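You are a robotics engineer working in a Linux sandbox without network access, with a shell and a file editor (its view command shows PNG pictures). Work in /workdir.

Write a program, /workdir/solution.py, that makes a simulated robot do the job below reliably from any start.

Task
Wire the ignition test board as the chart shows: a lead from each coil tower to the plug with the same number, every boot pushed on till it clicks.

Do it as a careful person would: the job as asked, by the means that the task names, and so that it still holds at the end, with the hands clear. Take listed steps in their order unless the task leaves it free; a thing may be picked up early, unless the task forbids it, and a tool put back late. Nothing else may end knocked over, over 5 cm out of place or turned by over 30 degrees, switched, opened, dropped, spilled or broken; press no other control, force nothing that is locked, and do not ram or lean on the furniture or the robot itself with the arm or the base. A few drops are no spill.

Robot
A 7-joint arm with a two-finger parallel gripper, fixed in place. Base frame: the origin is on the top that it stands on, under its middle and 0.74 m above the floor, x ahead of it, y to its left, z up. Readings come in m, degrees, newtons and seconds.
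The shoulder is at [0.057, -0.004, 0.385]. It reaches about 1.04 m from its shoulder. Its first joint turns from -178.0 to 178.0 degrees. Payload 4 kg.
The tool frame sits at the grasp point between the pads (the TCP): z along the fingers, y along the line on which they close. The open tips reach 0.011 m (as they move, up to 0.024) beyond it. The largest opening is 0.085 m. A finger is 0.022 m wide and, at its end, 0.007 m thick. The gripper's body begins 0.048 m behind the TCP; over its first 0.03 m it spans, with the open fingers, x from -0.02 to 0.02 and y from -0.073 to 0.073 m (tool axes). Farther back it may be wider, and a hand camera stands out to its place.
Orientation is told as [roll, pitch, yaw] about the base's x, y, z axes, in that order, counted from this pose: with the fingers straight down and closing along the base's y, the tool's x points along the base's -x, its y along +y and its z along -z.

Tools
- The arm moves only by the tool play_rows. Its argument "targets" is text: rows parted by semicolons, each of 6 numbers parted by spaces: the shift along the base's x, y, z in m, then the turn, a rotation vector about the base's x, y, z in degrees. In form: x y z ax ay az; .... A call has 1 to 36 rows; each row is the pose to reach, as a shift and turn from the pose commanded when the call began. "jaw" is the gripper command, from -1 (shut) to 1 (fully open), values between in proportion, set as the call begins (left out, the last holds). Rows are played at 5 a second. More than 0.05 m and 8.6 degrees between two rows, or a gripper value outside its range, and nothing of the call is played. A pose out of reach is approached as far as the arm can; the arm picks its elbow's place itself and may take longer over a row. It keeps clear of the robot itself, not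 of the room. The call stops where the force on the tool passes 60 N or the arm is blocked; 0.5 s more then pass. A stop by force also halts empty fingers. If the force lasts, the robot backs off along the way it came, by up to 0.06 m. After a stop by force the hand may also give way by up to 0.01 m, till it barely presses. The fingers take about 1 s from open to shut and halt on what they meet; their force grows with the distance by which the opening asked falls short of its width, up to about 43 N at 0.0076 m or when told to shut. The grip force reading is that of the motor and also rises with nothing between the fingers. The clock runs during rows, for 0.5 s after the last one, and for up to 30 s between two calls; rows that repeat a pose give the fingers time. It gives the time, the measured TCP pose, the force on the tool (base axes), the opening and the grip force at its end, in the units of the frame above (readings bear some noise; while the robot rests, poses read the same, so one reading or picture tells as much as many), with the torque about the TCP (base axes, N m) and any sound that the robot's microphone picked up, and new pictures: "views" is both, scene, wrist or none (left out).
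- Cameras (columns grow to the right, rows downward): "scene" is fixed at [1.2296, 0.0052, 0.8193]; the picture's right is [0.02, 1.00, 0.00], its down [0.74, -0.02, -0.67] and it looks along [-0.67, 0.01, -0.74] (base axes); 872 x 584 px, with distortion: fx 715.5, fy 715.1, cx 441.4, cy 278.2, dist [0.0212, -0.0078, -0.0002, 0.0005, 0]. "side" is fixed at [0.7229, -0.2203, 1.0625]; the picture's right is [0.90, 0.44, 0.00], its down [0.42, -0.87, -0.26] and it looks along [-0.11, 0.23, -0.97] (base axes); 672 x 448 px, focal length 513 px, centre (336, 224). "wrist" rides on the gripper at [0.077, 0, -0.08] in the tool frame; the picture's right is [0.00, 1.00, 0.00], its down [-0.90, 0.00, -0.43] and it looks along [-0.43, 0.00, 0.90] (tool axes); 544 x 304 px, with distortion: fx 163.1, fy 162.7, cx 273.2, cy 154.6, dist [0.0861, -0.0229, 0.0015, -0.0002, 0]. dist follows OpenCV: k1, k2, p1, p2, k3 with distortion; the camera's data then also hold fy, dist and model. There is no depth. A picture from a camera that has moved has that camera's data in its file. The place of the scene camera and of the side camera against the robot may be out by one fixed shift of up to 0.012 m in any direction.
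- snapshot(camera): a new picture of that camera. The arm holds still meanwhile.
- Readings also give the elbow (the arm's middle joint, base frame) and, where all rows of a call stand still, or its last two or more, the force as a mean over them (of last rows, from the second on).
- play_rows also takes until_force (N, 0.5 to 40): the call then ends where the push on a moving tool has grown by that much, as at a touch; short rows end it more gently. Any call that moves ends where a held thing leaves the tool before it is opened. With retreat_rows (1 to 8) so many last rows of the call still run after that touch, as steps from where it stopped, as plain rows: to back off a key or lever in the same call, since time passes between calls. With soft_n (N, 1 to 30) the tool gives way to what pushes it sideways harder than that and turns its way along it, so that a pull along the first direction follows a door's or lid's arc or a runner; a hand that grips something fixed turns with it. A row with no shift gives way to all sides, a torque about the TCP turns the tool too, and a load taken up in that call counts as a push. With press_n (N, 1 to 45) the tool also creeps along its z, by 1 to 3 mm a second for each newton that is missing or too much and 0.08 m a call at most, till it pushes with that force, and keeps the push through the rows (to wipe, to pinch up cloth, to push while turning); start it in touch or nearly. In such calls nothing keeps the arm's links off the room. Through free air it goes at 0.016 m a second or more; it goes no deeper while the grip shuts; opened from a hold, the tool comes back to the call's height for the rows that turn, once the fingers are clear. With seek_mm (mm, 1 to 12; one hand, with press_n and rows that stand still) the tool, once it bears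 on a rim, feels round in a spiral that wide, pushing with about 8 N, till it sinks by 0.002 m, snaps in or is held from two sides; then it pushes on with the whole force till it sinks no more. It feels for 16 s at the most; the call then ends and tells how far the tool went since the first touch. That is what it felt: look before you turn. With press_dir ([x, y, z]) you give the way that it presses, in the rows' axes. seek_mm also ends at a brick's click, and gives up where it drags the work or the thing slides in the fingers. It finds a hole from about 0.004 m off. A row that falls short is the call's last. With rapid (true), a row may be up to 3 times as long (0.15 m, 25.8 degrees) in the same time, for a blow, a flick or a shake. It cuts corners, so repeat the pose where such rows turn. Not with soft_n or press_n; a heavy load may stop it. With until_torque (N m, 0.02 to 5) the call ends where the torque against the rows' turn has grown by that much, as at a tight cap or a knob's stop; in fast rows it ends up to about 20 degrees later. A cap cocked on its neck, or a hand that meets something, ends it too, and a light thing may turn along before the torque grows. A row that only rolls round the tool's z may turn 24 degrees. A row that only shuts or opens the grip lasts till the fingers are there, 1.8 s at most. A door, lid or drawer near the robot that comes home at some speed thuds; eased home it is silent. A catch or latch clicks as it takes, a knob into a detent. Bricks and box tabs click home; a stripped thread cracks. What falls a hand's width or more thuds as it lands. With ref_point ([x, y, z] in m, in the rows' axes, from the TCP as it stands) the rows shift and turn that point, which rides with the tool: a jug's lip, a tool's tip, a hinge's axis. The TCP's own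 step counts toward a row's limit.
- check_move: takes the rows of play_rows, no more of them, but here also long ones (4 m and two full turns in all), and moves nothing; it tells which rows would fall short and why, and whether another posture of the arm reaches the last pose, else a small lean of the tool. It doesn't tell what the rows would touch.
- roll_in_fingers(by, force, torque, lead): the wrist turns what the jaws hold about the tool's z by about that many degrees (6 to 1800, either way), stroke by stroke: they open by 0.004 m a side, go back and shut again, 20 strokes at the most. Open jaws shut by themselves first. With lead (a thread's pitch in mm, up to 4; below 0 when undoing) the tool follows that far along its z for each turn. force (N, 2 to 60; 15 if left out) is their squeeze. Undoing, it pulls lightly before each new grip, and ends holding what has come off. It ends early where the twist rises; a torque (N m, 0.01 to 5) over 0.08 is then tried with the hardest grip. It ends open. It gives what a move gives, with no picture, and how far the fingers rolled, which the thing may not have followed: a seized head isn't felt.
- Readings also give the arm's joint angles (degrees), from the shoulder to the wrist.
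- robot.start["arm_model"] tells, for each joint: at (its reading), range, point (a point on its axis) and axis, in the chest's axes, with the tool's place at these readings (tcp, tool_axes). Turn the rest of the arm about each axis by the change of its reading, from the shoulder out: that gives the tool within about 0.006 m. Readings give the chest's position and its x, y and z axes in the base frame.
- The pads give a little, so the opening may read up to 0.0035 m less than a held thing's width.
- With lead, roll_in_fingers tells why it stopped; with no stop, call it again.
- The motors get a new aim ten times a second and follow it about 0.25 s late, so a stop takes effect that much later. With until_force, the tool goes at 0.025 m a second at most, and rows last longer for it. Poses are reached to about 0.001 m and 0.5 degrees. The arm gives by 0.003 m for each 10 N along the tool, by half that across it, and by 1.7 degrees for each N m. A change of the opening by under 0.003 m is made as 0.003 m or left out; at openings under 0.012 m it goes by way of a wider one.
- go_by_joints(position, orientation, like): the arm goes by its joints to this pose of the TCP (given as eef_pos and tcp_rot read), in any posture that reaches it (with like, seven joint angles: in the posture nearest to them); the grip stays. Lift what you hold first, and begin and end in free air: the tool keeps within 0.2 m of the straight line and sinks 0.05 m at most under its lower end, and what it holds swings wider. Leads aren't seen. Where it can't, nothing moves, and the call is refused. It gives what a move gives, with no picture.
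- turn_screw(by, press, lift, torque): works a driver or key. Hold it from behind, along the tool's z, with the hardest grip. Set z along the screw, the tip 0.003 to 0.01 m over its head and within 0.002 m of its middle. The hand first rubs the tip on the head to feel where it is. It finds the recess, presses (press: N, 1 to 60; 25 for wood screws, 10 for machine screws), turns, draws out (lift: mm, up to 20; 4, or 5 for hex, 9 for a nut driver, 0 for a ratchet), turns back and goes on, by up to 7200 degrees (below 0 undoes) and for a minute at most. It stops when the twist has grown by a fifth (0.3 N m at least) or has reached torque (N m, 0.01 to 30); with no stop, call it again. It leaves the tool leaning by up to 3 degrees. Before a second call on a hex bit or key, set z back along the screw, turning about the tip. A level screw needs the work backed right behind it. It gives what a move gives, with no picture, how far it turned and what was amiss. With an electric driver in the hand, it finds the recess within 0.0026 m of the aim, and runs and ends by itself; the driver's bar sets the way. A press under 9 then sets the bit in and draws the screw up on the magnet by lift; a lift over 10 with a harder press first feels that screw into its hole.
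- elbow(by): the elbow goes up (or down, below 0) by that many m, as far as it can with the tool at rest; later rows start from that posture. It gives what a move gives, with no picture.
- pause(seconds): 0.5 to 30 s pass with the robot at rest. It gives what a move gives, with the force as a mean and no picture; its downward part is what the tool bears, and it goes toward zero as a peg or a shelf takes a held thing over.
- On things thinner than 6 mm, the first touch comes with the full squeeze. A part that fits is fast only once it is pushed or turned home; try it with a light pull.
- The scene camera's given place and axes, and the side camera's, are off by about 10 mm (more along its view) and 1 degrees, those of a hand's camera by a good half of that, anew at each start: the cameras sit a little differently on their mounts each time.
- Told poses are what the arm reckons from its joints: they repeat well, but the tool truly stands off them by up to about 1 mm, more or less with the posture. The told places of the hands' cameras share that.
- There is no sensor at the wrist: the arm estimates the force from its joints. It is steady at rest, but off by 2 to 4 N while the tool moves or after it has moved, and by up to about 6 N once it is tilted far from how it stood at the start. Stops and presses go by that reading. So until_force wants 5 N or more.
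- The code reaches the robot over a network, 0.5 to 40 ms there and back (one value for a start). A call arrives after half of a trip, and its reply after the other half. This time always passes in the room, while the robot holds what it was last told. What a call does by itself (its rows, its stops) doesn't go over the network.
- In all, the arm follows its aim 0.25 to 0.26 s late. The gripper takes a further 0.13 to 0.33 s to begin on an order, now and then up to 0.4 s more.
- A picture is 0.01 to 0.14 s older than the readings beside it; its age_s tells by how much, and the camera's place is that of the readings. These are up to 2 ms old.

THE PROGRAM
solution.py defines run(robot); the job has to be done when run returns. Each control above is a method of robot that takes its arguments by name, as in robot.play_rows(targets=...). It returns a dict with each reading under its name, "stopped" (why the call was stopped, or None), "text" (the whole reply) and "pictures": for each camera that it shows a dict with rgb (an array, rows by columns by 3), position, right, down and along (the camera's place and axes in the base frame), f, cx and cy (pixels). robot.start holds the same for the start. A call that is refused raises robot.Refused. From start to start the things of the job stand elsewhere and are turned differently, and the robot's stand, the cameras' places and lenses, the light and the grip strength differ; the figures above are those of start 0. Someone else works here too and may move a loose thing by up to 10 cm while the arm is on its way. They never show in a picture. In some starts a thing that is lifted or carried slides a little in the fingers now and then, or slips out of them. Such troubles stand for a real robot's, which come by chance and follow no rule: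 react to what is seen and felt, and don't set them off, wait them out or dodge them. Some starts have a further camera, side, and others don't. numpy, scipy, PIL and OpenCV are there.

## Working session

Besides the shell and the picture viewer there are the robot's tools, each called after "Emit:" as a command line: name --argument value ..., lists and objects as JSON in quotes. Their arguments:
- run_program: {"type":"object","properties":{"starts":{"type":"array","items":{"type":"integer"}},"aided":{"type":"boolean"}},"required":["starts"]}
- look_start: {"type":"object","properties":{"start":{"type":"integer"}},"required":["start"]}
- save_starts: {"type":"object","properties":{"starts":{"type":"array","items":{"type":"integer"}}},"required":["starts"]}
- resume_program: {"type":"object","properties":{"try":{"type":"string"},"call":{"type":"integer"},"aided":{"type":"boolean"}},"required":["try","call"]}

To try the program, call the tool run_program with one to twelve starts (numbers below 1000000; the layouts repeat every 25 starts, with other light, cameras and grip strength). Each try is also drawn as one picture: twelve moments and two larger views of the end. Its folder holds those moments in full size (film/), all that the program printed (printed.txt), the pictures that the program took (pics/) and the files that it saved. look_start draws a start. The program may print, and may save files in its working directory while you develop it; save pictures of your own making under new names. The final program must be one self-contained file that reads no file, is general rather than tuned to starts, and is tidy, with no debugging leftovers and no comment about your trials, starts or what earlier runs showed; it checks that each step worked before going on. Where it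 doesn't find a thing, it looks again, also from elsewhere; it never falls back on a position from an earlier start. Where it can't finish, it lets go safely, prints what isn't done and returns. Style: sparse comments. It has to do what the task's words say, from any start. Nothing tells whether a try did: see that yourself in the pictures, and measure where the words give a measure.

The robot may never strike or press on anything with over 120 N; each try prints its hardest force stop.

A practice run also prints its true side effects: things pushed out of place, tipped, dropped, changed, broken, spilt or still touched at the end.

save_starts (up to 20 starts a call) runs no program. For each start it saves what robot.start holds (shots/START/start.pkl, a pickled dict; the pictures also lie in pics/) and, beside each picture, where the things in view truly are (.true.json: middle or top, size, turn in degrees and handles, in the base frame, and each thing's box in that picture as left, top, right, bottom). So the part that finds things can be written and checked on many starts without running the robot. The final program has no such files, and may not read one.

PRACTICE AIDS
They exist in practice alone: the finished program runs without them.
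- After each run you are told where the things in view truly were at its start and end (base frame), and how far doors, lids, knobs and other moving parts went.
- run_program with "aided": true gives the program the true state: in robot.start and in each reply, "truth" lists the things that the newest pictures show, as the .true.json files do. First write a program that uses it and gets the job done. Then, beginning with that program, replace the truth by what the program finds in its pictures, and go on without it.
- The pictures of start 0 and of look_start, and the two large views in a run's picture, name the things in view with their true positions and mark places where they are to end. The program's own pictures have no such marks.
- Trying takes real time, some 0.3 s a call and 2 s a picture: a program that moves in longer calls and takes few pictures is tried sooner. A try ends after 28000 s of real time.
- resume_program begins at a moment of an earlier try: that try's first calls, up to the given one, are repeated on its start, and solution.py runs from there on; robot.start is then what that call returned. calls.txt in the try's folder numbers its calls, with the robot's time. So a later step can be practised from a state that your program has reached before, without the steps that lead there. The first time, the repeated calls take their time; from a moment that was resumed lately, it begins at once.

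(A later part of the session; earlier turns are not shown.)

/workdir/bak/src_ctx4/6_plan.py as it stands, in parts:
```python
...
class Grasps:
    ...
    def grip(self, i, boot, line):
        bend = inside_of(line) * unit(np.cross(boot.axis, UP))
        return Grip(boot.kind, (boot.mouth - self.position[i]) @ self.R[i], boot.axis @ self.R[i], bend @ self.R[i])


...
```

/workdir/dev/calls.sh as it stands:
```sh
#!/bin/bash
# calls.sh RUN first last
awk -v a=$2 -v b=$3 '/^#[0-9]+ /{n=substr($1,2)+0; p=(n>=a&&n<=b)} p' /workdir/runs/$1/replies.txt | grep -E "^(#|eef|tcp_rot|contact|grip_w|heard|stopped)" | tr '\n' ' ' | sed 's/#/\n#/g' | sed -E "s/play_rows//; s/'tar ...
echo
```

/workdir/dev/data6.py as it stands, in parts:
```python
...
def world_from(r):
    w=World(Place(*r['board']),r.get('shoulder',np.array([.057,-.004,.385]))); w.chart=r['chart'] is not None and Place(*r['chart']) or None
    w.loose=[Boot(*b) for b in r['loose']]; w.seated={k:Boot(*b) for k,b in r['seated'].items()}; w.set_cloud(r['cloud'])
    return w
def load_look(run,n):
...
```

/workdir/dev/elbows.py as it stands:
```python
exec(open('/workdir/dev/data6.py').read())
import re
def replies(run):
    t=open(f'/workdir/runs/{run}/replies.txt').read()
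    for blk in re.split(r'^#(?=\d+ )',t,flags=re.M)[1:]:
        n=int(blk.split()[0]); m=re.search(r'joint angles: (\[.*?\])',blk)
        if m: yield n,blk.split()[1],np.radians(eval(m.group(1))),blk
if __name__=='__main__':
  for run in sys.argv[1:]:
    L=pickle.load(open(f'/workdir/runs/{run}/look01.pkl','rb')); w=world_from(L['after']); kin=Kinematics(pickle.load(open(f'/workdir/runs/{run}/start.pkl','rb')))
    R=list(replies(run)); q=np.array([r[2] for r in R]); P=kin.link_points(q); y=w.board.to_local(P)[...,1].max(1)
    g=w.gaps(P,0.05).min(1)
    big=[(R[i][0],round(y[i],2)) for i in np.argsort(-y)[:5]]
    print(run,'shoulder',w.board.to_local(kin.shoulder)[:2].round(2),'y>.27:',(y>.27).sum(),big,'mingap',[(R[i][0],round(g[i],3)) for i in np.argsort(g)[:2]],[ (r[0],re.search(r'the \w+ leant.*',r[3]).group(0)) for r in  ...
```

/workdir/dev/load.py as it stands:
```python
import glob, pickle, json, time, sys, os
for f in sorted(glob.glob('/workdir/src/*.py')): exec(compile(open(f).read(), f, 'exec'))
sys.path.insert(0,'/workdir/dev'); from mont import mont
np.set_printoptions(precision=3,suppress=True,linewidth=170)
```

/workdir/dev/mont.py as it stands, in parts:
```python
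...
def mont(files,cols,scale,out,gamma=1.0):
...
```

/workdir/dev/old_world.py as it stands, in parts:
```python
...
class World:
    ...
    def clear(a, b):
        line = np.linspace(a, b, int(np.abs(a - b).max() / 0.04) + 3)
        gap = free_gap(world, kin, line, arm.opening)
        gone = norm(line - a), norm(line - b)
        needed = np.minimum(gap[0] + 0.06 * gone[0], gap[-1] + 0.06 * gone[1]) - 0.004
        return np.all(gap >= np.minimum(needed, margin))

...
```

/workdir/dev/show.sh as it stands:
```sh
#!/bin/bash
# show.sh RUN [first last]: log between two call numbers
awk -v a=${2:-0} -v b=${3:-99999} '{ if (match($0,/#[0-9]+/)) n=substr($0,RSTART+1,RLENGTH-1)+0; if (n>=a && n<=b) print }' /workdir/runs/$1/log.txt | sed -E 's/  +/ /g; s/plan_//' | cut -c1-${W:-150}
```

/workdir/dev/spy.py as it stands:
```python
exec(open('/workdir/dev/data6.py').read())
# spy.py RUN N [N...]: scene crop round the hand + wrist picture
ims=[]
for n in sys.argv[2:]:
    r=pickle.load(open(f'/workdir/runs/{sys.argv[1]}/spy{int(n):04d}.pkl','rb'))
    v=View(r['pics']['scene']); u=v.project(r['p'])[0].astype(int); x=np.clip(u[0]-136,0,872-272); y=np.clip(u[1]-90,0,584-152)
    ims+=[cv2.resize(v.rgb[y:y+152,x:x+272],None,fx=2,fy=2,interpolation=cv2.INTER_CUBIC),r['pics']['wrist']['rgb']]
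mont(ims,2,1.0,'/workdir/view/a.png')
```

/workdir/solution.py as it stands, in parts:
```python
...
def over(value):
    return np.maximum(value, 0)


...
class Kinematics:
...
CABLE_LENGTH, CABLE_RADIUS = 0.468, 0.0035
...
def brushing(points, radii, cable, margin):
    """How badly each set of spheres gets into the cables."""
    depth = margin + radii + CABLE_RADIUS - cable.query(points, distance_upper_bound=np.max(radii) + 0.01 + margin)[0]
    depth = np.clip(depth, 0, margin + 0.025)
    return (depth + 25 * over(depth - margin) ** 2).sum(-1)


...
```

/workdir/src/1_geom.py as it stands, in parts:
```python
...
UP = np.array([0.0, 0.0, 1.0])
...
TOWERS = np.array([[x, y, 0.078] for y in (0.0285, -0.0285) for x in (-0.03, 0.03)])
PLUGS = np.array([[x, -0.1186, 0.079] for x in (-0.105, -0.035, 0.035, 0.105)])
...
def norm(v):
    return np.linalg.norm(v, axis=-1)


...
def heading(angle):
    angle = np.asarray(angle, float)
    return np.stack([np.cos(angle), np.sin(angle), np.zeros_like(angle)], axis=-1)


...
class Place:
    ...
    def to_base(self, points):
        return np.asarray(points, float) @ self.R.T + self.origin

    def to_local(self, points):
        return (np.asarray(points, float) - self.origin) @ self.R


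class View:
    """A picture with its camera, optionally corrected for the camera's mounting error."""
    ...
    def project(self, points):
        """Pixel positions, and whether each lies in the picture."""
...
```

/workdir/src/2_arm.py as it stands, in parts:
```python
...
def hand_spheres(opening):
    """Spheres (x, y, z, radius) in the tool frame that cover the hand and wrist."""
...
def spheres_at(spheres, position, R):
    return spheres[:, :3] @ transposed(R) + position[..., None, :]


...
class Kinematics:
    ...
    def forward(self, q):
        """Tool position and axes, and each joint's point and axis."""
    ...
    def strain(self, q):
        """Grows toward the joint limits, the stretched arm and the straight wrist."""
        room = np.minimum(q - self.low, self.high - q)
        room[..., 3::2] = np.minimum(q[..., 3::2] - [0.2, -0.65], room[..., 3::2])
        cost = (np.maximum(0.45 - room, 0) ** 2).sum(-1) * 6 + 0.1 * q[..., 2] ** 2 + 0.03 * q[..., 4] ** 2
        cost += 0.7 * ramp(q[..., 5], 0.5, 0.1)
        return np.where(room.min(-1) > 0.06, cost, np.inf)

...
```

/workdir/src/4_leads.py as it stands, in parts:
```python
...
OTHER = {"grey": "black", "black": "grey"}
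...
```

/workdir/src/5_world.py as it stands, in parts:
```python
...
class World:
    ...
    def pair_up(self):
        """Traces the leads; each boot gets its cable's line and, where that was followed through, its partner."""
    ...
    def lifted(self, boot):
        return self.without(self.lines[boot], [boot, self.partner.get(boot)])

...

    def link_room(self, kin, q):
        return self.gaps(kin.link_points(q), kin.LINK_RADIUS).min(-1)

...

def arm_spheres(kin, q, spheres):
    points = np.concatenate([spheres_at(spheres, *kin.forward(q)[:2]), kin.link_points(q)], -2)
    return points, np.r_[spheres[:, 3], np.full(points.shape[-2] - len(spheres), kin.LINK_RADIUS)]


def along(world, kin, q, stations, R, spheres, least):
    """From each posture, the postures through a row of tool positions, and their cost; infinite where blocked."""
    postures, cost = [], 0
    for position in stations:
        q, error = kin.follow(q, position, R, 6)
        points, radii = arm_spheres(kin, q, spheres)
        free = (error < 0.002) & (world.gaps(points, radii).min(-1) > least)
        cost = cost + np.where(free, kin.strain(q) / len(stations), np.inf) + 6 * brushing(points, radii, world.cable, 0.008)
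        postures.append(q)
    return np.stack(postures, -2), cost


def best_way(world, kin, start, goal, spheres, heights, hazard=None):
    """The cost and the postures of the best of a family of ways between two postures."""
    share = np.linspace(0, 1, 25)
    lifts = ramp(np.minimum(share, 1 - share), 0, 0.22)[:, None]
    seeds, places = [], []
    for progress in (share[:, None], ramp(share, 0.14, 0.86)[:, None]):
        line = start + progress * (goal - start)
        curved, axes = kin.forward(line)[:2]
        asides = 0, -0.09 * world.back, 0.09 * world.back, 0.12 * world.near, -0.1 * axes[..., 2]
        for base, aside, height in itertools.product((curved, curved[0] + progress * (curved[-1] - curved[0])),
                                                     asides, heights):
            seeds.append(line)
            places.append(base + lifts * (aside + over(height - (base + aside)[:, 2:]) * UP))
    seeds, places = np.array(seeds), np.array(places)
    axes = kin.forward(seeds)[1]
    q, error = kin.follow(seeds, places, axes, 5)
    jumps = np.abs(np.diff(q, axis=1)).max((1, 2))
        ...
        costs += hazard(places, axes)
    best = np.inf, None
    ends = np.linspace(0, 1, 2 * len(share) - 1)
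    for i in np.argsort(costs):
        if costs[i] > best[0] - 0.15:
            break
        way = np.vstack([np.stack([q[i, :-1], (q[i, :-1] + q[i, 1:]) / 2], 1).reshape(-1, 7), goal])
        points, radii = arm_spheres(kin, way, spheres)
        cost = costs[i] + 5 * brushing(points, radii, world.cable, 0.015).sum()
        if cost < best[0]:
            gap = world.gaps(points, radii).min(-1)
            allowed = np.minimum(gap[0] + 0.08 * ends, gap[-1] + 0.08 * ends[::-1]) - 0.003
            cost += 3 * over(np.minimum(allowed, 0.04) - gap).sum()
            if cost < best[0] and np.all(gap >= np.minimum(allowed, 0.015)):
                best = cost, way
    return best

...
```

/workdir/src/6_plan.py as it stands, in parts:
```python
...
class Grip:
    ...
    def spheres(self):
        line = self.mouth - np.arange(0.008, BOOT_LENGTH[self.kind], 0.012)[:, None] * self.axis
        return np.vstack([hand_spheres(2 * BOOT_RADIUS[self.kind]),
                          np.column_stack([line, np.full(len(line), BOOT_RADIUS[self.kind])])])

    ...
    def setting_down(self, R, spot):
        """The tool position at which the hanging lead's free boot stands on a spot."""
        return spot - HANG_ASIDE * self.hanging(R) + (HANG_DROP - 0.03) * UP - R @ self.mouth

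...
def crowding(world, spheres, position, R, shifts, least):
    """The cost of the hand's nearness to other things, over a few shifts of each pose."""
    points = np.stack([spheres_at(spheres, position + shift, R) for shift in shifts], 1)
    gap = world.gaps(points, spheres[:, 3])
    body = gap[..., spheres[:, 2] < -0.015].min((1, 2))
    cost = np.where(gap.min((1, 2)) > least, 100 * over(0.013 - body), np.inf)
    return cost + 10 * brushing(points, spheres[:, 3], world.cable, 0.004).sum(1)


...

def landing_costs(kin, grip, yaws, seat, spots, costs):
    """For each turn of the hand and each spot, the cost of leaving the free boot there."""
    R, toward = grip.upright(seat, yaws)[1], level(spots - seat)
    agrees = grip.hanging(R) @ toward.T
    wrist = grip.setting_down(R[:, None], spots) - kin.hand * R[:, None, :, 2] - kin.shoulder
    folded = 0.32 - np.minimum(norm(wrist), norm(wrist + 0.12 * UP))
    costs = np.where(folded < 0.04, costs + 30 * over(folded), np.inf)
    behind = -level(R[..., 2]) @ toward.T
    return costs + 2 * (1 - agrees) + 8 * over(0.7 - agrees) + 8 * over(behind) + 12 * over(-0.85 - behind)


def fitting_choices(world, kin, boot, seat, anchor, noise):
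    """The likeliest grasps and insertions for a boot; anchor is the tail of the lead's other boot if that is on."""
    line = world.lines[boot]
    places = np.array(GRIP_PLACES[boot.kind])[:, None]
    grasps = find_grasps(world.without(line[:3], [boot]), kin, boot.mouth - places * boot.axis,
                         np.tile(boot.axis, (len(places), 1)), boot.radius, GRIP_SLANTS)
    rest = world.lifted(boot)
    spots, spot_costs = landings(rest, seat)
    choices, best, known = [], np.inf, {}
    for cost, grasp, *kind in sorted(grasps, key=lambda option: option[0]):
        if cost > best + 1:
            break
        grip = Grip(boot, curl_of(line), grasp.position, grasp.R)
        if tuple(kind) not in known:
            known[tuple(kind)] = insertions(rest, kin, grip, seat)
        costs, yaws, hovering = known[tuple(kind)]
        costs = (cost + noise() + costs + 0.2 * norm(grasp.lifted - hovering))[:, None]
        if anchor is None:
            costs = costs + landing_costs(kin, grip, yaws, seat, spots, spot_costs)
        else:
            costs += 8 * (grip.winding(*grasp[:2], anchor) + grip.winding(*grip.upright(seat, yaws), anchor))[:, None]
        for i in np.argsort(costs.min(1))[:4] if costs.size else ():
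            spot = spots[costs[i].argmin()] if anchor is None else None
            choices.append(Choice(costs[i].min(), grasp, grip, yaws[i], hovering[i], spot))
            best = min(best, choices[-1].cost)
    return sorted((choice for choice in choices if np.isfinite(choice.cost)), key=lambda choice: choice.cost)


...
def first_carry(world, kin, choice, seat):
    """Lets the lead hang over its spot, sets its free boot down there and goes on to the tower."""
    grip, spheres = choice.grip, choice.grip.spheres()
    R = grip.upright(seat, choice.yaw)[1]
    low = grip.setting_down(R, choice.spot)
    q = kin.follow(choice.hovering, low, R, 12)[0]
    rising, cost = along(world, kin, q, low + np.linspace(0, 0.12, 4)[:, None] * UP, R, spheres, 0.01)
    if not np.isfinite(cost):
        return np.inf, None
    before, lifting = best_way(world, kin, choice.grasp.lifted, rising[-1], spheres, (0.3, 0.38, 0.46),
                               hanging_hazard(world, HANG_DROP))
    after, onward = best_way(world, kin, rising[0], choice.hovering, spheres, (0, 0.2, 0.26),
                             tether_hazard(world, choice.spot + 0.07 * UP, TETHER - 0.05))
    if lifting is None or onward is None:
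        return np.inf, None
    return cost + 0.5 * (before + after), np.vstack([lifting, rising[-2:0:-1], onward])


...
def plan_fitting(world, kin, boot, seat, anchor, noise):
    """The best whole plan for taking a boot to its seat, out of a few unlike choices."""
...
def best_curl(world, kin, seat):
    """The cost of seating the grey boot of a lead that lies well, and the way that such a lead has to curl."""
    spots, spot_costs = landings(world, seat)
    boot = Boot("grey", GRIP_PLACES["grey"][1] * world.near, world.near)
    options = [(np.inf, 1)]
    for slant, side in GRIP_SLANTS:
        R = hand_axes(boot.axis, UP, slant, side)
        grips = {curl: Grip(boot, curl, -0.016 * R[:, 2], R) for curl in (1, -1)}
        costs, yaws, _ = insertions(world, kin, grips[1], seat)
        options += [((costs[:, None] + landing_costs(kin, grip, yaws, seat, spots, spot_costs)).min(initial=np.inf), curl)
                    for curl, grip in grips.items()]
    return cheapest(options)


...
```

Emit:
resume_program --try "017_start7" --call 385 --aided true

```text
start 7: the program ran to its end; ended at 792 s after 67 calls; force stops 0; side effects: ht lead is still touched; ht lead is still touched; picture: runs/025_start7/film.png
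truly, at the start (base frame, m): ignition lead middle [0.742, -0.45, 0.005]; long plug boot middle [0.679, -0.588, 0.009], turned 144.0 degrees; short coil boot middle [0.639, -0.541, 0.011], turned 144.0 degrees; ignition lead middle [0.7, -0.319, 0.005]; long plug boot middle [0.612, -0.442, 0.009], turned 133.0 degrees; short coil boot middle [0.581, -0.388, 0.011], turned 133.0 degrees; ignition lead middle [0.393, 0.03, 0.005]; long plug boot middle [0.323, -0.107, 0.009], turned 142.0 degrees; short coil boot middle [0.288, -0.055, 0.011], turned 142.0 degrees; ignition lead middle [0.39, 0.174, 0.005]; long plug boot middle [0.275, 0.081, 0.009], turned 116.0 degrees; short coil boot middle [0.262, 0.124, 0.011], turned 123.0 degrees; wiring chart middle [0.258, -0.342, 0.133], turned 128.0 degrees
truly, at the end (base frame, m): ignition lead middle [0.509, -0.323, 0.164]; long plug boot middle [0.425, -0.216, 0.076], turned 24.0 degrees; short coil boot middle [0.492, -0.258, 0.084], turned -26.0 degrees; ignition lead middle [0.401, -0.038, 0.013]; long plug boot middle [0.303, -0.157, 0.009], turned -29.0 degrees; short coil boot middle [0.373, -0.172, 0.026], turned -24.0 degrees; ignition lead middle [0.561, -0.277, 0.168]; long plug boot middle [0.647, -0.207, 0.085], turned -37.0 degrees; short coil boot middle [0.453, -0.218, 0.093], turned -92.0 degrees; ignition lead middle [0.563, -0.2, 0.221]; long plug boot middle [0.599, -0.158, 0.084], turned -85.0 degrees; short coil boot middle [0.532, -0.218, 0.084], turned -25.0 degrees; wiring chart middle [0.258, -0.342, 0.133], turned 128.0 degrees
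/workdir/runs/017_start7/spy0385.pkl 0.0007810249675906718
('grey', 3) lever 0.021000000000000015 pushed True
   spy #1 in hand 0 -0 1 tilt 3
   ! #7 play uf7.0 row 11: F changed by as much as was asked; the c [-5 6 13] [2 4 1] 0.0324
  SNAG #7 t683
   ! #12 play uf7.0 row 8: F changed by as much as was asked; the co [-6 7 14] [1 4 1] 0.0105
   ! #16 play uf7.0 row 5: F changed by as much as was asked; the co [-6 7 14] [2 4 1] 0.0105
   ! #20 play uf7.0 row 5: F changed by as much as was asked; the co [-6 7 14] [3 6 0] 0.0105
   ! #24 play uf7.0 row 4: F changed by as much as was asked; the co [-6 6 14] [4 4 0] 0.0108
  shed False #24 t713
   ! #25 play uf21.0 row 9: F changed by as much as was asked; the co [-6 6 15] [ 5  8 -2] 0.0123
   ! #26 play uf7.0 row 1: F changed by as much as was asked; the co [-5 5 17] [ 3  6 -2] 0.0123
  run FAILED #27 t719 [-6 6 15]->[-6 2 39] w0.0123
   ! #28 play uf8.75 row 2: F changed by as much as was asked; the co [-4 5 19] [ 2  5 -3] 0.0123
  run FAILED #29 t723 [-6 6 15]->[4 3 36] w0.0123
   ! #30 play uf10.9375 row 2: F changed by as much as was asked; the co [-4 5 19] [ 4  6 -4] 0.0123
  run FAILED #31 t726 [-6 6 15]->[-2 7 33] w0.0123
   ! #32 play uf13.671875 row 2: F changed by as much as was asked; the co [-3 4 21] [ 2  8 -5] 0.0123
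  run FAILED #33 t731 [-6 6 16]->[0 3 37] w0.0123
   ! #34 play uf17.08984375 row 3: F changed by as much as was asked; the co [-4 4 21] [ 3  6 -5] 0.0123
  run FAILED #35 t735 [-6 6 16]->[2 1 37] w0.0123
   ! #36 play uf21.3623046875 row 2: F changed by as much as was asked; the co [-5 6 17] [ 6 10 -3] 0.0123
```

```bash
cd /workdir && ls runs/025_start7/*.pkl; python3 dev/spy.py 025_start7 1 8; dev/calls.sh 025_start7 4 26 | cut -c1-110
```

```text
runs/025_start7/look01.pkl
runs/025_start7/spy0001.pkl
runs/025_start7/spy0008.pkl

#4  {3,seek} [0.4888,-0.2726,0.0966] [0.3,-43.0,78.3] F[1.6,0.6,2.4] w0.0216 heard: snap stopped in row 3: it 
#5  {1} [0.4889,-0.2726,0.0966] [0.4,-43.0,78.3] F[2.1,0.3,1.4] w0.0216 
#6  {6,'jaw': -0.22352941176470587} [0.489,-0.2727,0.097] [0.5,-43.0,78.2] F[3.5,-0.9,1.8] w0.0324 
#7  {20,uf7.0} [0.4837,-0.2997,0.1273] [0.5,-43.0,78.2] F[2.3,3.5,0.8] w0.0324 stopped in row 11: the force on
#8  {1,'views': 'both'} [0.4838,-0.2998,0.1271] [0.5,-43.0,78.2] F[2.2,3.5,0.8] w0.0324 
#9  {3} [0.4844,-0.2943,0.1202] [0.5,-43.0,78.3] F[3.5,-2.0,1.5] w0.0324 
#10  {6,'jaw': -0.7176470588235294} [0.4849,-0.2938,0.1203] [0.7,-42.9,77.8] F[2.0,1.0,1.8] w0.0108 
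#11  {1} [0.4848,-0.293,0.1192] [0.0,-42.9,78.6] F[0.9,0.1,0.2] w0.0108 
#12  {14,uf7.0} [0.4814,-0.3074,0.1387] [0.7,-43.3,78.5] F[0.9,3.8,1.2] w0.0105 stopped in row 8: the force on
#13  {2} [0.4832,-0.3036,0.1308] [0.5,-43.2,78.6] F[2.3,1.4,0.6] w0.0105 
#14  {6,'jaw': -0.7176470588235294} [0.483,-0.3034,0.1306] [0.5,-43.2,78.6] F[2.3,1.4,0.6] w0.0105 
#15  {12} [0.4828,-0.3,0.1318] [-33.3,-29.0,132.0] F[1.7,2.3,2.2] w0.0105 
#16  {12,uf7.0} [0.4812,-0.3072,0.1406] [-33.2,-29.4,132.1] F[2.5,3.6,0.6] w0.0105 stopped in row 5: the force
#17  {2} [0.4826,-0.3027,0.1324] [-33.2,-29.3,132.1] F[1.7,-0.9,1.7] w0.0105 
#18  {6,'jaw': -0.7176470588235294} [0.4826,-0.3025,0.1326] [-33.2,-29.3,132.1] F[1.7,-1.0,1.6] w0.0105 
#19  {23} [0.4826,-0.2988,0.1329] [33.3,-28.1,25.2] F[3.4,3.1,0.9] w0.0108 
#20  {12,uf7.0} [0.4824,-0.3043,0.1401] [33.5,-28.3,25.5] F[3.2,6.5,0.4] w0.0105 stopped in row 5: the force o
#21  {2} [0.4827,-0.3,0.1328] [33.3,-28.3,25.4] F[3.3,1.7,1.5] w0.0108 
#22  {6,'jaw': -0.7176470588235294} [0.4827,-0.3,0.1329] [33.3,-28.3,25.4] F[3.3,1.6,1.4] w0.0108 
#23  {11} [0.485,-0.2974,0.1332] [42.5,-3.2,-7.8] F[3.4,2.2,0.5] w0.0108 
#24  {12,uf7.0} [0.4867,-0.2987,0.1389] [42.7,-3.1,-7.1] F[4.1,4.4,0.2] w0.0108 stopped in row 4: the force on
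#25  {11,uf21.0} [0.4864,-0.3029,0.1524] [44.3,-2.8,-5.8] F[4.8,7.9,-1.6] w0.0123 stopped in row 9: the force 
#26  {7,uf7.0} [0.4896,-0.2941,0.1708] [41.9,-1.9,-4.1] F[3.0,6.4,-2.0] w0.0123 stopped in row 1: the force on
```

View /workdir/view/a.png

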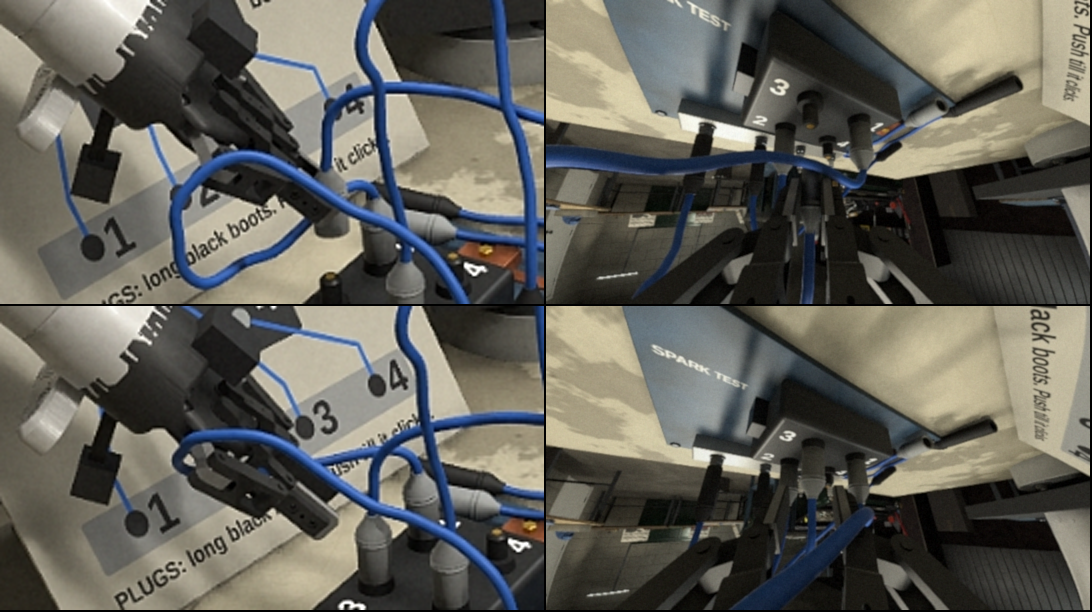

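```bash
cd /workdir && W=135 dev/show.sh 017_start7 355 386; cat > /tmp/a.py <<'E'
exec(open('/workdir/dev/elbows.py').read().split("if __name__")[0])
out=[]
for d in sorted(glob.glob('/workdir/runs/01[57]*')):
    run=d.split('/')[-1]; Ls=[pickle.load(open(x,'rb')) for x in sorted(glob.glob(d+'/look*.pkl'))]
    for f in sorted(glob.glob(d+'/spy*.pkl')):
        r=pickle.load(open(f,'rb'))
        if r['tag']!='hover' or 'grip' not in r: continue
        L=[x for x in Ls if x['call']<r['call']][-1]; w=world_from(L['after']); w.pair_up()
        done=[b for k,b in w.seated.items() if (OTHER[k[0]],k[1]) in w.seated]
        if not done: continue
        lines=np.vstack([w.lines[b] for b in done]); T=cKDTree(lines); s=hand_spheres(.02)
        pen=[ (s[:,3]+.0035-T.query(spheres_at(s,r['p']+sh,r['R']))[0]).max() for sh in (0*UP,-.03*UP,-.05*UP,.04*UP,.08*UP)]
        out.append((max(pen),run,r['call'],r['grip'][0],(np.array(pen)*1e3).round().astype(int).tolist()))
for o in sorted(out,reverse=True)[:16]: print(o[1:])
print(len(out))
E
python3 /tmp/a.py
```

```text
 L15 #358 t619 n6: b[32 4 1]11P b[17 9 1]10 g[24 3 1]8P
START 3 #358 t619 sb0 mv2
 L16 #366 t630 n4: b[32 4 1]11P b[18 9 1]10 g[24 3 1]8P
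 fitting g[24 3 1] 4.7 at [24 2 3] (2.8) h122 dip45 s17 spot[27 0 0]
 spy #385 in hand -0 -0 0 tilt 3
('017_start8', 151, 'grey', [7, -9, -22, 21, 15])
('017_start9', 321, 'grey', [7, 4, -5, 21, 8])
('017_start7', 147, 'grey', [16, -9, -23, 8, 11])
('015_start3', 305, 'grey', [-5, -8, -14, 15, 8])
('015_start12', 178, 'grey', [15, -3, -12, 5, 3])
('017_start6', 608, 'grey', [12, 12, 13, 8, 5])
('017_start13', 322, 'grey', [-4, -10, -10, 12, 7])
('017_start4', 306, 'grey', [-10, -14, -13, 5, 12])
('017_start7', 480, 'grey', [-6, 6, 12, -15, -26])
('015_start5', 342, 'grey', [0, -9, -14, 8, 11])
('017_start10', 523, 'grey', [-8, -11, -21, 9, 10])
('015_start2', 358, 'grey', [-7, -20, -28, 9, 5])
('017_start6', 296, 'grey', [9, -4, -10, 6, 6])
('015_start1', 191, 'grey', [4, -1, -13, 9, 6])
('017_start10', 362, 'grey', [-9, -11, -17, -1, 9])
('015_start0', 340, 'grey', [0, -12, -17, 9, 6])
84
```

```bash
cd /workdir && cat > dev/way.py <<'E'
exec(open('/workdir/dev/elbows.py').read().split("if __name__")[0])
# way.py RUN LOOK a b : arches of that look + hand at each reply between calls a and b
run,n,a,b=sys.argv[1],*map(int,sys.argv[2:5])
L=load_look(run,n); w=world_from(L['after']); kin=L['kin']
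Q=[(r[0],r[2]) for r in replies(run) if a<=r[0]<=b]
ims=[]
for ax in ((0,1),(0,2),(1,2)):
    im=np.full((420,520,3),255,'uint8'); off=(260,210 if ax[1]==1 else 400)
    f=lambda p:(int(off[0]+p[ax[0]]*700),int(off[1]-p[ax[1]]*700))
    for p in w.board.to_local(w.cloud): cv2.circle(im,f(p),2,(0,0,255),-1)
    for p in np.vstack([TOWERS,PLUGS]): cv2.circle(im,f(p),4,(200,160,0),-1)
    last=None
    for k,q in Q:
        p,R=kin.forward(q)[:2]; P=w.board.to_local(np.array([p,p-.07*R[:,2],p-.07*R[:,2]+.06*R[:,1],p-.07*R[:,2]-.06*R[:,1]]))
        if last is not None and norm(p-last)<.01: continue
        if last is not None: cv2.line(im,f(w.board.to_local(last)),f(P[0]),(0,160,0),1)
        cv2.line(im,f(P[0]),f(P[1]),(255,0,0),1); cv2.line(im,f(P[2]),f(P[3]),(255,0,0),1); cv2.putText(im,str(k),f(P[0]),0,.35,(0,0,0),1); last=p
    ims.append(im)
mont(ims,3,1.0,'/workdir/view/a.png')
E
python3 dev/way.py 017_start7 16 372 391
```

```text
(no output)
```

View /workdir/view/a.png

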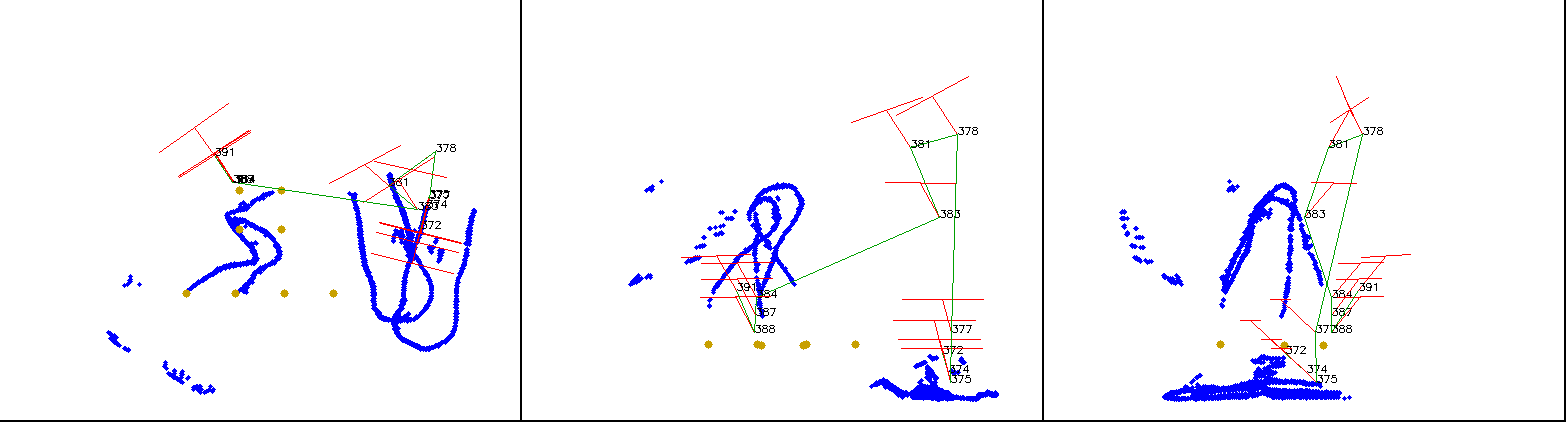

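```bash
cd /workdir && cat > /tmp/a.py <<'E'
exec(open('/workdir/dev/elbows.py').read().split("if __name__")[0])
L=load_look('017_start7',16); w=world_from(L['after']); kin=L['kin']; w.pair_up()
b=min([b for b in w.loose if b.kind=='grey'],key=lambda b:norm(w.board.to_local(b.middle)-[.24,.03,0]))
p=plan_fitting(w,kin,b,L['seats']['grey',3],None,lambda:0); print(p.cost,p.choice.cost)
rest=w.lifted(b); P,R=kin.forward(p.way)[:2]; s=p.choice.grip.spheres()
lines=np.vstack([w.lines[x] for x in w.seated.values()]); T=cKDTree(lines)
for i in range(len(P)-49,len(P),3):
    pts=spheres_at(s,P[i],R[i]); print(i,(w.board.to_local(P[i])*100).round(1),((rest.cable.query(pts)[0]-s[:,3]-.0035).min()*1e3).round(),((T.query(pts)[0]-s[:,3]-.0035).min()*1e3).round())
for k,x in w.seated.items(): print(k,x in w.partner,len(w.lines[x]))
print((w.board.to_local(w.lines[w.seated['grey',1]][:24:3])*100).round(1))
E
python3 /tmp/a.py
```

```text
4.286773851944094 3.166825819593007
51 [17.2 -3.8 25.5] 55.0 54.0
54 [15.8 -0.7 24.9] 52.0 51.0
57 [14.5  2.3 24.2] 60.0 61.0
60 [13.2  5.3 23.5] 76.0 80.0
63 [11.9  7.1 22.8] 84.0 86.0
66 [10.5  7.6 22.1] 76.0 78.0
69 [ 9.2  8.1 21.4] 69.0 70.0
72 [ 7.9  8.6 20.8] 62.0 63.0
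75 [ 6.6  9.1 20.1] 58.0 59.0
78 [ 5.2  9.5 19.4] 55.0 55.0
81 [ 3.9 10.  18.7] 51.0 51.0
84 [ 2.6 10.5 18. ] 50.0 50.0
87 [ 1.3 11.  17.3] 52.0 52.0
90 [-0.1 10.1 16.7] 46.0 46.0
93 [-1.4  8.  16. ] 36.0 35.0
96 [-2.7  6.  15.3] 27.0 28.0
99 [-4.   3.9 14.6] 32.0 31.0
('grey', 1) True 58
('black', 1) True 58
('grey', 2) True 59
('black', 2) True 59
[[ 3.   2.8 10.8]
 [ 2.3  2.7 13.1]
 [ 2.   2.5 15.5]
 [ 1.1  2.2 17.7]
 [-0.3  1.5 19.5]
 [-1.6  0.8 21.4]
 [-2.8  0.2 23.4]
 [-4.3 -0.4 25.2]]
```

```bash
cd /workdir && ls runs/017_start7/spy*.pkl | tr '\n' ' ' | sed 's#runs/017_start7/##g'; cat > /tmp/a.py <<'E'
exec(open('/workdir/dev/data6.py').read())
L=load_look('017_start7',16); w=world_from(L['after'])
ims=[]
fs=sorted(glob.glob('/workdir/runs/017_start7/spy*.pkl')); fs=[f for f in fs if 250<int(f[-8:-4])<=385]
for f in fs:
    r=pickle.load(open(f,'rb')); v=View(r['pics']['scene']); im=v.rgb.copy()
    for u in np.int32(v.project(w.cloud[w.cloud[:,2]>.08])[0])[::2]:
        if 0<=u[1]<584 and 0<=u[0]<872: im[u[1],u[0]]=(255,255,0)
    c=np.int32(v.project(w.board.to_base([0,0,.16]))[0]); ims.append(cv2.resize(im[max(c[1]-130,0):c[1]+130,c[0]-130:c[0]+170],(480,416),interpolation=cv2.INTER_CUBIC))
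mont(ims,3,1.0,'/workdir/view/a.png')
E
python3 /tmp/a.py
```

```text
spy0056.pkl spy0103.pkl spy0147.pkl spy0198.pkl spy0271.pkl spy0340.pkl spy0385.pkl spy0432.pkl spy0480.pkl spy0575.pkl 
```

View /workdir/view/a.png

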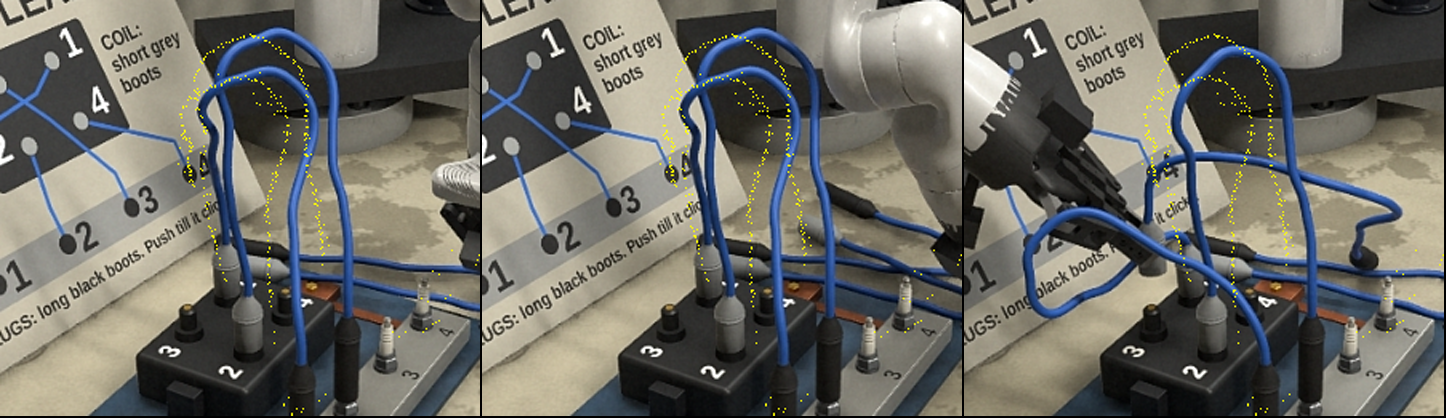

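```bash
cd /workdir && cat dev/load.py | head -8; sed -i 's#^L=load_look#exec(open("/workdir/runs/017_start7/solution.py").read().split("import pickle, time")[0])\nL=load_look#' /tmp/a.py; cat > /tmp/a.py <<'E'
exec(open('/workdir/dev/elbows.py').read().split("if __name__")[0])
exec(open("/workdir/runs/017_start7/solution.py").read().split("import pickle, time")[0])
L=load_look('017_start7',16); w=world_from(L['after']); kin=L['kin']; w.pair_up()
b=min([b for b in w.loose if b.kind=='grey'],key=lambda b:norm(w.board.to_local(b.middle)-[.24,.03,0]))
p=plan_fitting(w,kin,b,L['seats']['grey',3],None,lambda:0); print(p.cost,p.choice.cost)
rest=w.lifted(b); P,R=kin.forward(p.way)[:2]; s=p.choice.grip.spheres()
lines=np.vstack([w.lines[x] for x in w.seated.values()]); T=cKDTree(lines)
for i in range(len(P)-49,len(P),4):
    pts=spheres_at(s,P[i],R[i]); print(i,(w.board.to_local(P[i])*100).round(1),((rest.cable.query(pts)[0]-s[:,3]-.0035).min()*1e3).round(),round(5*brushing(pts,s[:,3],rest.cable,.015),2))
E
python3 /tmp/a.py;  dev/calls.sh 017_start7 378 385 | cut -c1-110
```

```text
import glob, pickle, json, time, sys, os
for f in sorted(glob.glob('/workdir/src/*.py')): exec(compile(open(f).read(), f, 'exec'))
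sys.path.insert(0,'/workdir/dev'); from mont import mont
np.set_printoptions(precision=3,suppress=True,linewidth=170)
4.735435443947772 2.8091158912563836
51 [16.6 -1.7 25.5] 62.0 0.0
55 [19.4 -1.2 25.2] 88.0 0.0
59 [22.3 -0.7 25.4] 116.0 0.0
63 [23.5 -0.2 26. ] 130.0 0.0
67 [21.8  0.2 26. ] 117.0 0.0
71 [20.1  0.7 26. ] 104.0 0.0
75 [18.4  1.2 26. ] 92.0 0.0
79 [16.7  1.7 26. ] 82.0 0.0
83 [15.   2.2 26. ] 74.0 0.0
87 [13.3  2.6 26. ] 65.0 0.0
91 [ 8.7  3.1 23.7] 48.0 0.0
95 [ 2.5  3.6 19.5] -3.0 0.65
99 [-3.8  4.1 14.6] 32.0 0.0

#378  {13} [0.253,-0.0987,0.3797] [31.3,24.2,46.7] F[-0.4,-1.6,-2.5] w0.0147 
#379 go_by_joints  [0.2531,-0.0978,0.3803] [31.8,24.5,46.9] F[0.2,-1.8,-2.1] w0.0147 
#380 go_by_joints  [0.253,-0.0977,0.3803] [31.8,24.5,46.9] F[0.9,-1.5,-2.0] w0.0147 
#381  {13} [0.3339,-0.1112,0.3615] [21.3,-36.3,60.4] F[1.5,0.6,0.0] w0.0147 
#382 go_by_joints  [0.3346,-0.1112,0.362] [21.6,-36.5,60.3] F[1.1,1.4,-1.3] w0.0147 
#383  {12} [0.3291,-0.0584,0.2603] [-0.8,-45.4,78.6] F[1.9,1.9,-0.2] w0.0147 
#384  {12} [0.4879,-0.2705,0.1462] [0.6,-45.2,77.4] F[-1.1,3.2,2.4] w0.0147 
#385  {1,'views': 'both'} [0.4878,-0.2708,0.1464] [0.5,-45.2,77.4] F[-1.1,3.4,3.0] w0.0147 
```

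```bash
cd /workdir && python3 - <<'E'
def sub(f,a,b,n=1):
    s=open(f).read(); assert s.count(a)>=1,(f,a); assert n!=1 or s.count(a)==1,(f,a,s.count(a)); open(f,'w').write(s.replace(a,b))
f='src/5_world.py'
sub(f,'''def arm_spheres(''','''def cutting(world, points, radii):
    """How far a way goes into the standing cables, beyond what its two ends make necessary."""
    depth = (radii + CABLE_RADIUS - world.arches.query(points, distance_upper_bound=0.07)[0]).max(-1)
    gone = np.r_[0, np.cumsum(norm(np.diff(points, axis=0)).max(-1))]
    allowed = np.maximum(depth[0] - 0.4 * gone, depth[-1] - 0.4 * (gone[-1] - gone))
    return over(depth - np.maximum(allowed, -0.012)).max()


def arm_spheres(''')
sub(f,"cost = costs[i] + 5 * brushing(points, radii, world.cable, 0.015).sum()","cost = costs[i] + 5 * brushing(points, radii, world.cable, 0.015).sum() + 600 * cutting(world, points, radii)")
E
cat > dev/replan.py <<'E'
exec(open('/workdir/dev/elbows.py').read().split("if __name__")[0])
_cut=cutting
if len(sys.argv)>2: exec(open(sys.argv[2]).read().split("import pickle, time")[0])
def cases():
    for d in sorted(glob.glob('/workdir/runs/01[57]*')):
        run=d.split('/')[-1]; n=key=None
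        for l in open(d+'/log.txt'):
            if m:=re.match(r' L(\d+) ',l): n=int(m.group(1))
            if m:=re.match(r'START (\d)',l): key=('grey',int(m.group(1)))
            if m:=re.match(r'FINISH (\w+) (\d)',l): key=(m.group(1),int(m.group(2)))
            if (m:=re.match(r'  plan_fitting (\w)\[(.*?)\] ([\d.]+)',l)): yield run,n,key,np.array(m.group(2).split(),float)/100
out={}
for run,n,key,at in cases():
    L=pickle.load(open(f'/workdir/runs/{run}/look{n:02d}.pkl','rb')); w=world_from(L['after']); w.pair_up()
    if len(w.seated)<2: continue
    kin=Kinematics(pickle.load(open(f'/workdir/runs/{run}/start.pkl','rb')))
    b=min([b for b in w.loose if b.kind==key[0]],key=lambda b:norm(w.board.to_local(b.middle)-at)); o=w.seated.get((OTHER[key[0]],key[1]))
    t=time.time(); p=plan_fitting(w,kin,b,L['seats'][key],o and o.tail,lambda:0); t=time.time()-t
    if p.grasp is None: out[run,n,key]=None; continue
    rest=w.lifted(b); pts,rad=arm_spheres(kin,p.way,p.choice.grip.spheres())
    depth=(rad+CABLE_RADIUS-rest.arches.query(pts)[0]).max(-1)
    out[run,n,key]=(p.cost,p.choice.cost,_cut(rest,pts,rad),depth.max(),depth[-1],t)
pickle.dump(out,open(sys.argv[1],'wb'))
E
(OMP_NUM_THREADS=1 python3 dev/replan.py /tmp/old.pkl runs/017_start7/solution.py & OMP_NUM_THREADS=1 python3 dev/replan.py /tmp/new.pkl; wait)
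cat > dev/replan_cmp.py <<'E'
import pickle,sys,numpy as np
o,n=(pickle.load(open(f,'rb')) for f in sys.argv[1:3])
f=lambda r:'none' if r is None else f'{r[0]:4.1f} ({r[1]:3.1f}) cut {r[2]*1e3:2.0f} max {r[3]*1e3:3.0f} end {r[4]*1e3:3.0f}'
for k in o:
    if o[k] is None or n[k] is None or max(o[k][3],n[k][3])>0.002 or abs(o[k][0]-n[k][0])>1.5: print(k[0][2:].replace('_start','_'),k[1],k[2][0][0],k[2][1],f(o[k]),'|',f(n[k]))
for d in (o,n): a=np.array([v for v in d.values() if v]); print(len(a),a.mean(0).round(4))
E
python3 dev/replan_cmp.py /tmp/old.pkl /tmp/new.pkl
```

```text
5_0 22 g 1  2.5 (1.4) cut 15 max   8 end -37 |  4.1 (2.3) cut 25 max  14 end -36
5_1 8 g 2  3.6 (2.6) cut  0 max   3 end   3 |  3.7 (3.0) cut  0 max   2 end   2
5_1 24 g 4  5.8 (4.2) cut  0 max  -3 end  -3 |  6.4 (4.9) cut  0 max  13 end  13
5_12 6 g 2  3.2 (1.9) cut  2 max  16 end  16 |  2.9 (2.1) cut  0 max  11 end  11
5_12 17 g 4  5.2 (4.0) cut  0 max  -9 end  -9 |  6.6 (5.6) cut  0 max  13 end  13
5_2 27 g 3  2.1 (1.0) cut  6 max  -4 end  -5 |  3.9 (2.0) cut  0 max  -4 end  -4
5_5 8 g 3  2.5 (2.1) cut  0 max -20 end -20 |  3.8 (3.2) cut  0 max   5 end   5
5_5 22 g 1  4.4 (1.9) cut 24 max  12 end -35 |  4.5 (2.2) cut 20 max   8 end -35
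7_10 6 g 2  4.1 (1.5) cut 24 max  12 end  -4 |  4.4 (2.7) cut  0 max -13 end -14
7_10 8 b 2  1.1 (0.6) cut  0 max   9 end   9 |  1.1 (0.6) cut  0 max   9 end   9
7_10 15 g 3  5.5 (3.7) cut  7 max  -5 end  -7 |  7.8 (3.7) cut  7 max  -5 end  -7
7_10 22 g 4  3.9 (2.8) cut  0 max  -7 end  -7 |  6.9 (4.3) cut  4 max  15 end  15
7_6 12 g 2  3.0 (1.7) cut  1 max  10 end  10 |  3.6 (2.3) cut  0 max  10 end  10
7_6 19 g 3  5.3 (2.5) cut 21 max   9 end -25 | 12.0 (2.9) cut 21 max   9 end -25
7_6 21 b 3  0.7 (0.2) cut  0 max   3 end -46 |  0.7 (0.2) cut  0 max   3 end -46
7_6 26 g 4  5.5 (3.4) cut 13 max  11 end  11 |  8.9 (4.8) cut  5 max  18 end  18
7_7 6 g 2  2.7 (1.7) cut  0 max  17 end  17 |  2.7 (1.7) cut  0 max  17 end  17
7_7 8 b 2  1.2 (0.4) cut  0 max   3 end   3 |  1.2 (0.4) cut  0 max   3 end   3
7_7 16 g 3  4.7 (2.8) cut 25 max  13 end -32 |  4.3 (3.2) cut  0 max -27 end -32
7_8 6 g 2  4.0 (2.9) cut  0 max   7 end   7 |  4.0 (2.9) cut  0 max   7 end   7
7_8 15 b 3  1.2 (0.3) cut  3 max   7 end -21 |  2.2 (0.5) cut  3 max   1 end -26
7_8 20 g 4  6.1 (5.0) cut  0 max  -1 end  -1 |  7.7 (6.6) cut  0 max  -1 end  -1
7_8 22 b 4  1.3 (0.7) cut 11 max   5 end -46 |  3.1 (0.7) cut  5 max   0 end -46
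7_9 13 g 2  6.2 (5.1) cut  9 max   7 end   7 |  7.4 (6.0) cut  0 max  14 end  14
7_9 18 b 2  4.7 (3.6) cut  6 max  19 end -43 |  4.9 (3.6) cut  0 max  19 end -43
7_9 23 g 1  3.9 (3.0) cut  0 max -13 end -35 |  5.7 (4.0) cut  0 max -17 end -37
85 [ 2.0976  1.3782  0.0026 -0.0118 -0.0266  0.6092]
85 [ 2.5036e+00  1.5798e+00  1.2000e-03 -1.3100e-02 -2.5800e-02  7.9820e-01]
```

```bash
cd /workdir && python3 - <<'E'
def sub(f,a,b,n=1):
    s=open(f).read(); assert s.count(a)>=1,(f,a); assert n!=1 or s.count(a)==1,(f,a,s.count(a)); open(f,'w').write(s.replace(a,b))
f='src/5_world.py'
sub(f,'''    def link_room(''','''    def poking(self, points, radii):
        """How deep each set of spheres gets into the standing cables; below zero where it stays clear."""
        return (radii + CABLE_RADIUS - self.arches.query(points, distance_upper_bound=0.08)[0]).max(-1)

    def link_room(''')
sub(f,"depth = (radii + CABLE_RADIUS - world.arches.query(points, distance_upper_bound=0.07)[0]).max(-1)","depth = world.poking(points, radii)")
sub(f,'''        cost = cost + np.where(free, kin.strain(q) / len(stations), np.inf) + 6 * brushing(points, radii, world.cable, 0.008)
''','''        cost = cost + np.where(free, kin.strain(q) / len(stations), np.inf)
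        cost = cost + 6 * brushing(points, radii, world.cable, 0.008) + 100 * over(world.poking(points, radii) + 0.006)
''')
sub(f,"asides = 0, -0.09 * world.back, 0.09 * world.back, 0.12 * world.near, -0.1 * axes[..., 2]",
"asides = [0, -0.1 * axes[..., 2], *(0.1 * heading(world.board.yaw + np.arange(8) * np.pi / 4))]")
f='src/6_plan.py'
sub(f,'''    return cost + 10 * brushing(points, spheres[:, 3], world.cable, 0.004).sum(1)''',
'''    cost += 30 * over(world.poking(points, spheres[:, 3]) + 0.002).sum(1)
    return cost + 10 * brushing(points, spheres[:, 3], world.cable, 0.004).sum(1)''')
sub(f,"def landing_costs(kin, grip,","def landing_costs(world, kin, grip,")
sub(f,"landing_costs(kin, grip, yaws, seat, spots, spot_costs)\n","landing_costs(rest, kin, grip, yaws, seat, spots, spot_costs)\n")
sub(f,"landing_costs(kin, grip, yaws, seat, spots, spot_costs)).min(initial=np.inf), curl)\n                    for curl, grip in grips.items()]",
"landing_costs(world, kin, grip, yaws, seat, spots, spot_costs)).min(initial=np.inf),\n                     curl) for curl, grip in grips.items()]")
sub(f,'''    wrist = grip.setting_down(R[:, None], spots) - kin.hand * R[:, None, :, 2] - kin.shoulder
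''','''    low = grip.setting_down(R[:, None], spots)
    hand = low[..., None, :] - np.array([-0.015, 0.02, 0.07])[:, None] * R[:, None, None, :, 2]
    costs = costs + 100 * over(world.poking(hand, np.array([0.03, 0.04, 0.06])))
    wrist = low - kin.hand * R[:, None, :, 2] - kin.shoulder
''')
sub(f,"spheres, (0, 0.2, 0.26),","spheres, (0, 0.2, 0.26, 0.31),")
E
OMP_NUM_THREADS=1 python3 dev/replan.py /tmp/new.pkl; python3 dev/replan_cmp.py /tmp/old.pkl /tmp/new.pkl
```

```text
5_0 22 g 1  2.5 (1.4) cut 15 max   8 end -37 |  6.2 (2.3) cut 15 max   8 end -40
5_1 8 g 2  3.6 (2.6) cut  0 max   3 end   3 |  3.8 (3.1) cut  0 max   2 end   2
5_1 24 g 4  5.8 (4.2) cut  0 max  -3 end  -3 |  7.3 (5.2) cut  0 max  -7 end  -7
5_12 6 g 2  3.2 (1.9) cut  2 max  16 end  16 |  3.2 (2.4) cut  0 max  11 end  11
5_12 17 g 4  5.2 (4.0) cut  0 max  -9 end  -9 |  6.9 (5.7) cut  0 max  -9 end  -9
5_5 22 g 1  4.4 (1.9) cut 24 max  12 end -35 |  3.6 (2.5) cut  4 max  -8 end -35
7_10 6 g 2  4.1 (1.5) cut 24 max  12 end  -4 |  4.1 (2.7) cut  0 max -14 end -14
7_10 8 b 2  1.1 (0.6) cut  0 max   9 end   9 |  1.0 (0.7) cut  0 max  -1 end  -1
7_10 15 g 3  5.5 (3.7) cut  7 max  -5 end  -7 | 10.1 (4.7) cut 11 max  -1 end  -7
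7_10 22 g 4  3.9 (2.8) cut  0 max  -7 end  -7 |  6.8 (5.6) cut  0 max  -7 end  -7
7_6 12 g 2  3.0 (1.7) cut  1 max  10 end  10 |  3.9 (2.7) cut  0 max  10 end  10
7_6 19 g 3  5.3 (2.5) cut 21 max   9 end -25 |  7.3 (2.9) cut  9 max  -3 end -25
7_6 21 b 3  0.7 (0.2) cut  0 max   3 end -46 |  1.3 (0.2) cut  2 max  -3 end -48
7_6 26 g 4  5.5 (3.4) cut 13 max  11 end  11 | 11.3 (7.3) cut  5 max  18 end  18
7_7 6 g 2  2.7 (1.7) cut  0 max  17 end  17 |  3.2 (2.3) cut  0 max  17 end  17
7_7 8 b 2  1.2 (0.4) cut  0 max   3 end   3 |  1.3 (0.6) cut  0 max   0 end   0
7_7 16 g 3  4.7 (2.8) cut 25 max  13 end -32 |  4.8 (3.9) cut  0 max -24 end -32
7_8 6 g 2  4.0 (2.9) cut  0 max   7 end   7 |  4.2 (3.2) cut  0 max   1 end   1
7_8 15 b 3  1.2 (0.3) cut  3 max   7 end -21 |  2.1 (0.4) cut  3 max   7 end -21
7_8 20 g 4  6.1 (5.0) cut  0 max  -1 end  -1 |  7.8 (6.6) cut  0 max  -1 end  -1
7_8 22 b 4  1.3 (0.7) cut 11 max   5 end -46 |  2.1 (0.9) cut  1 max   0 end -49
7_9 13 g 2  6.2 (5.1) cut  9 max   7 end   7 |  7.5 (6.5) cut  0 max   7 end   7
7_9 18 b 2  4.7 (3.6) cut  6 max  19 end -43 |  5.3 (4.1) cut  1 max  19 end -43
85 [ 2.0976  1.3782  0.0026 -0.0118 -0.0266  0.6092]
85 [ 2.5415e+00  1.7124e+00  7.0000e-04 -1.4700e-02 -2.6900e-02  1.0274e+00]
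```

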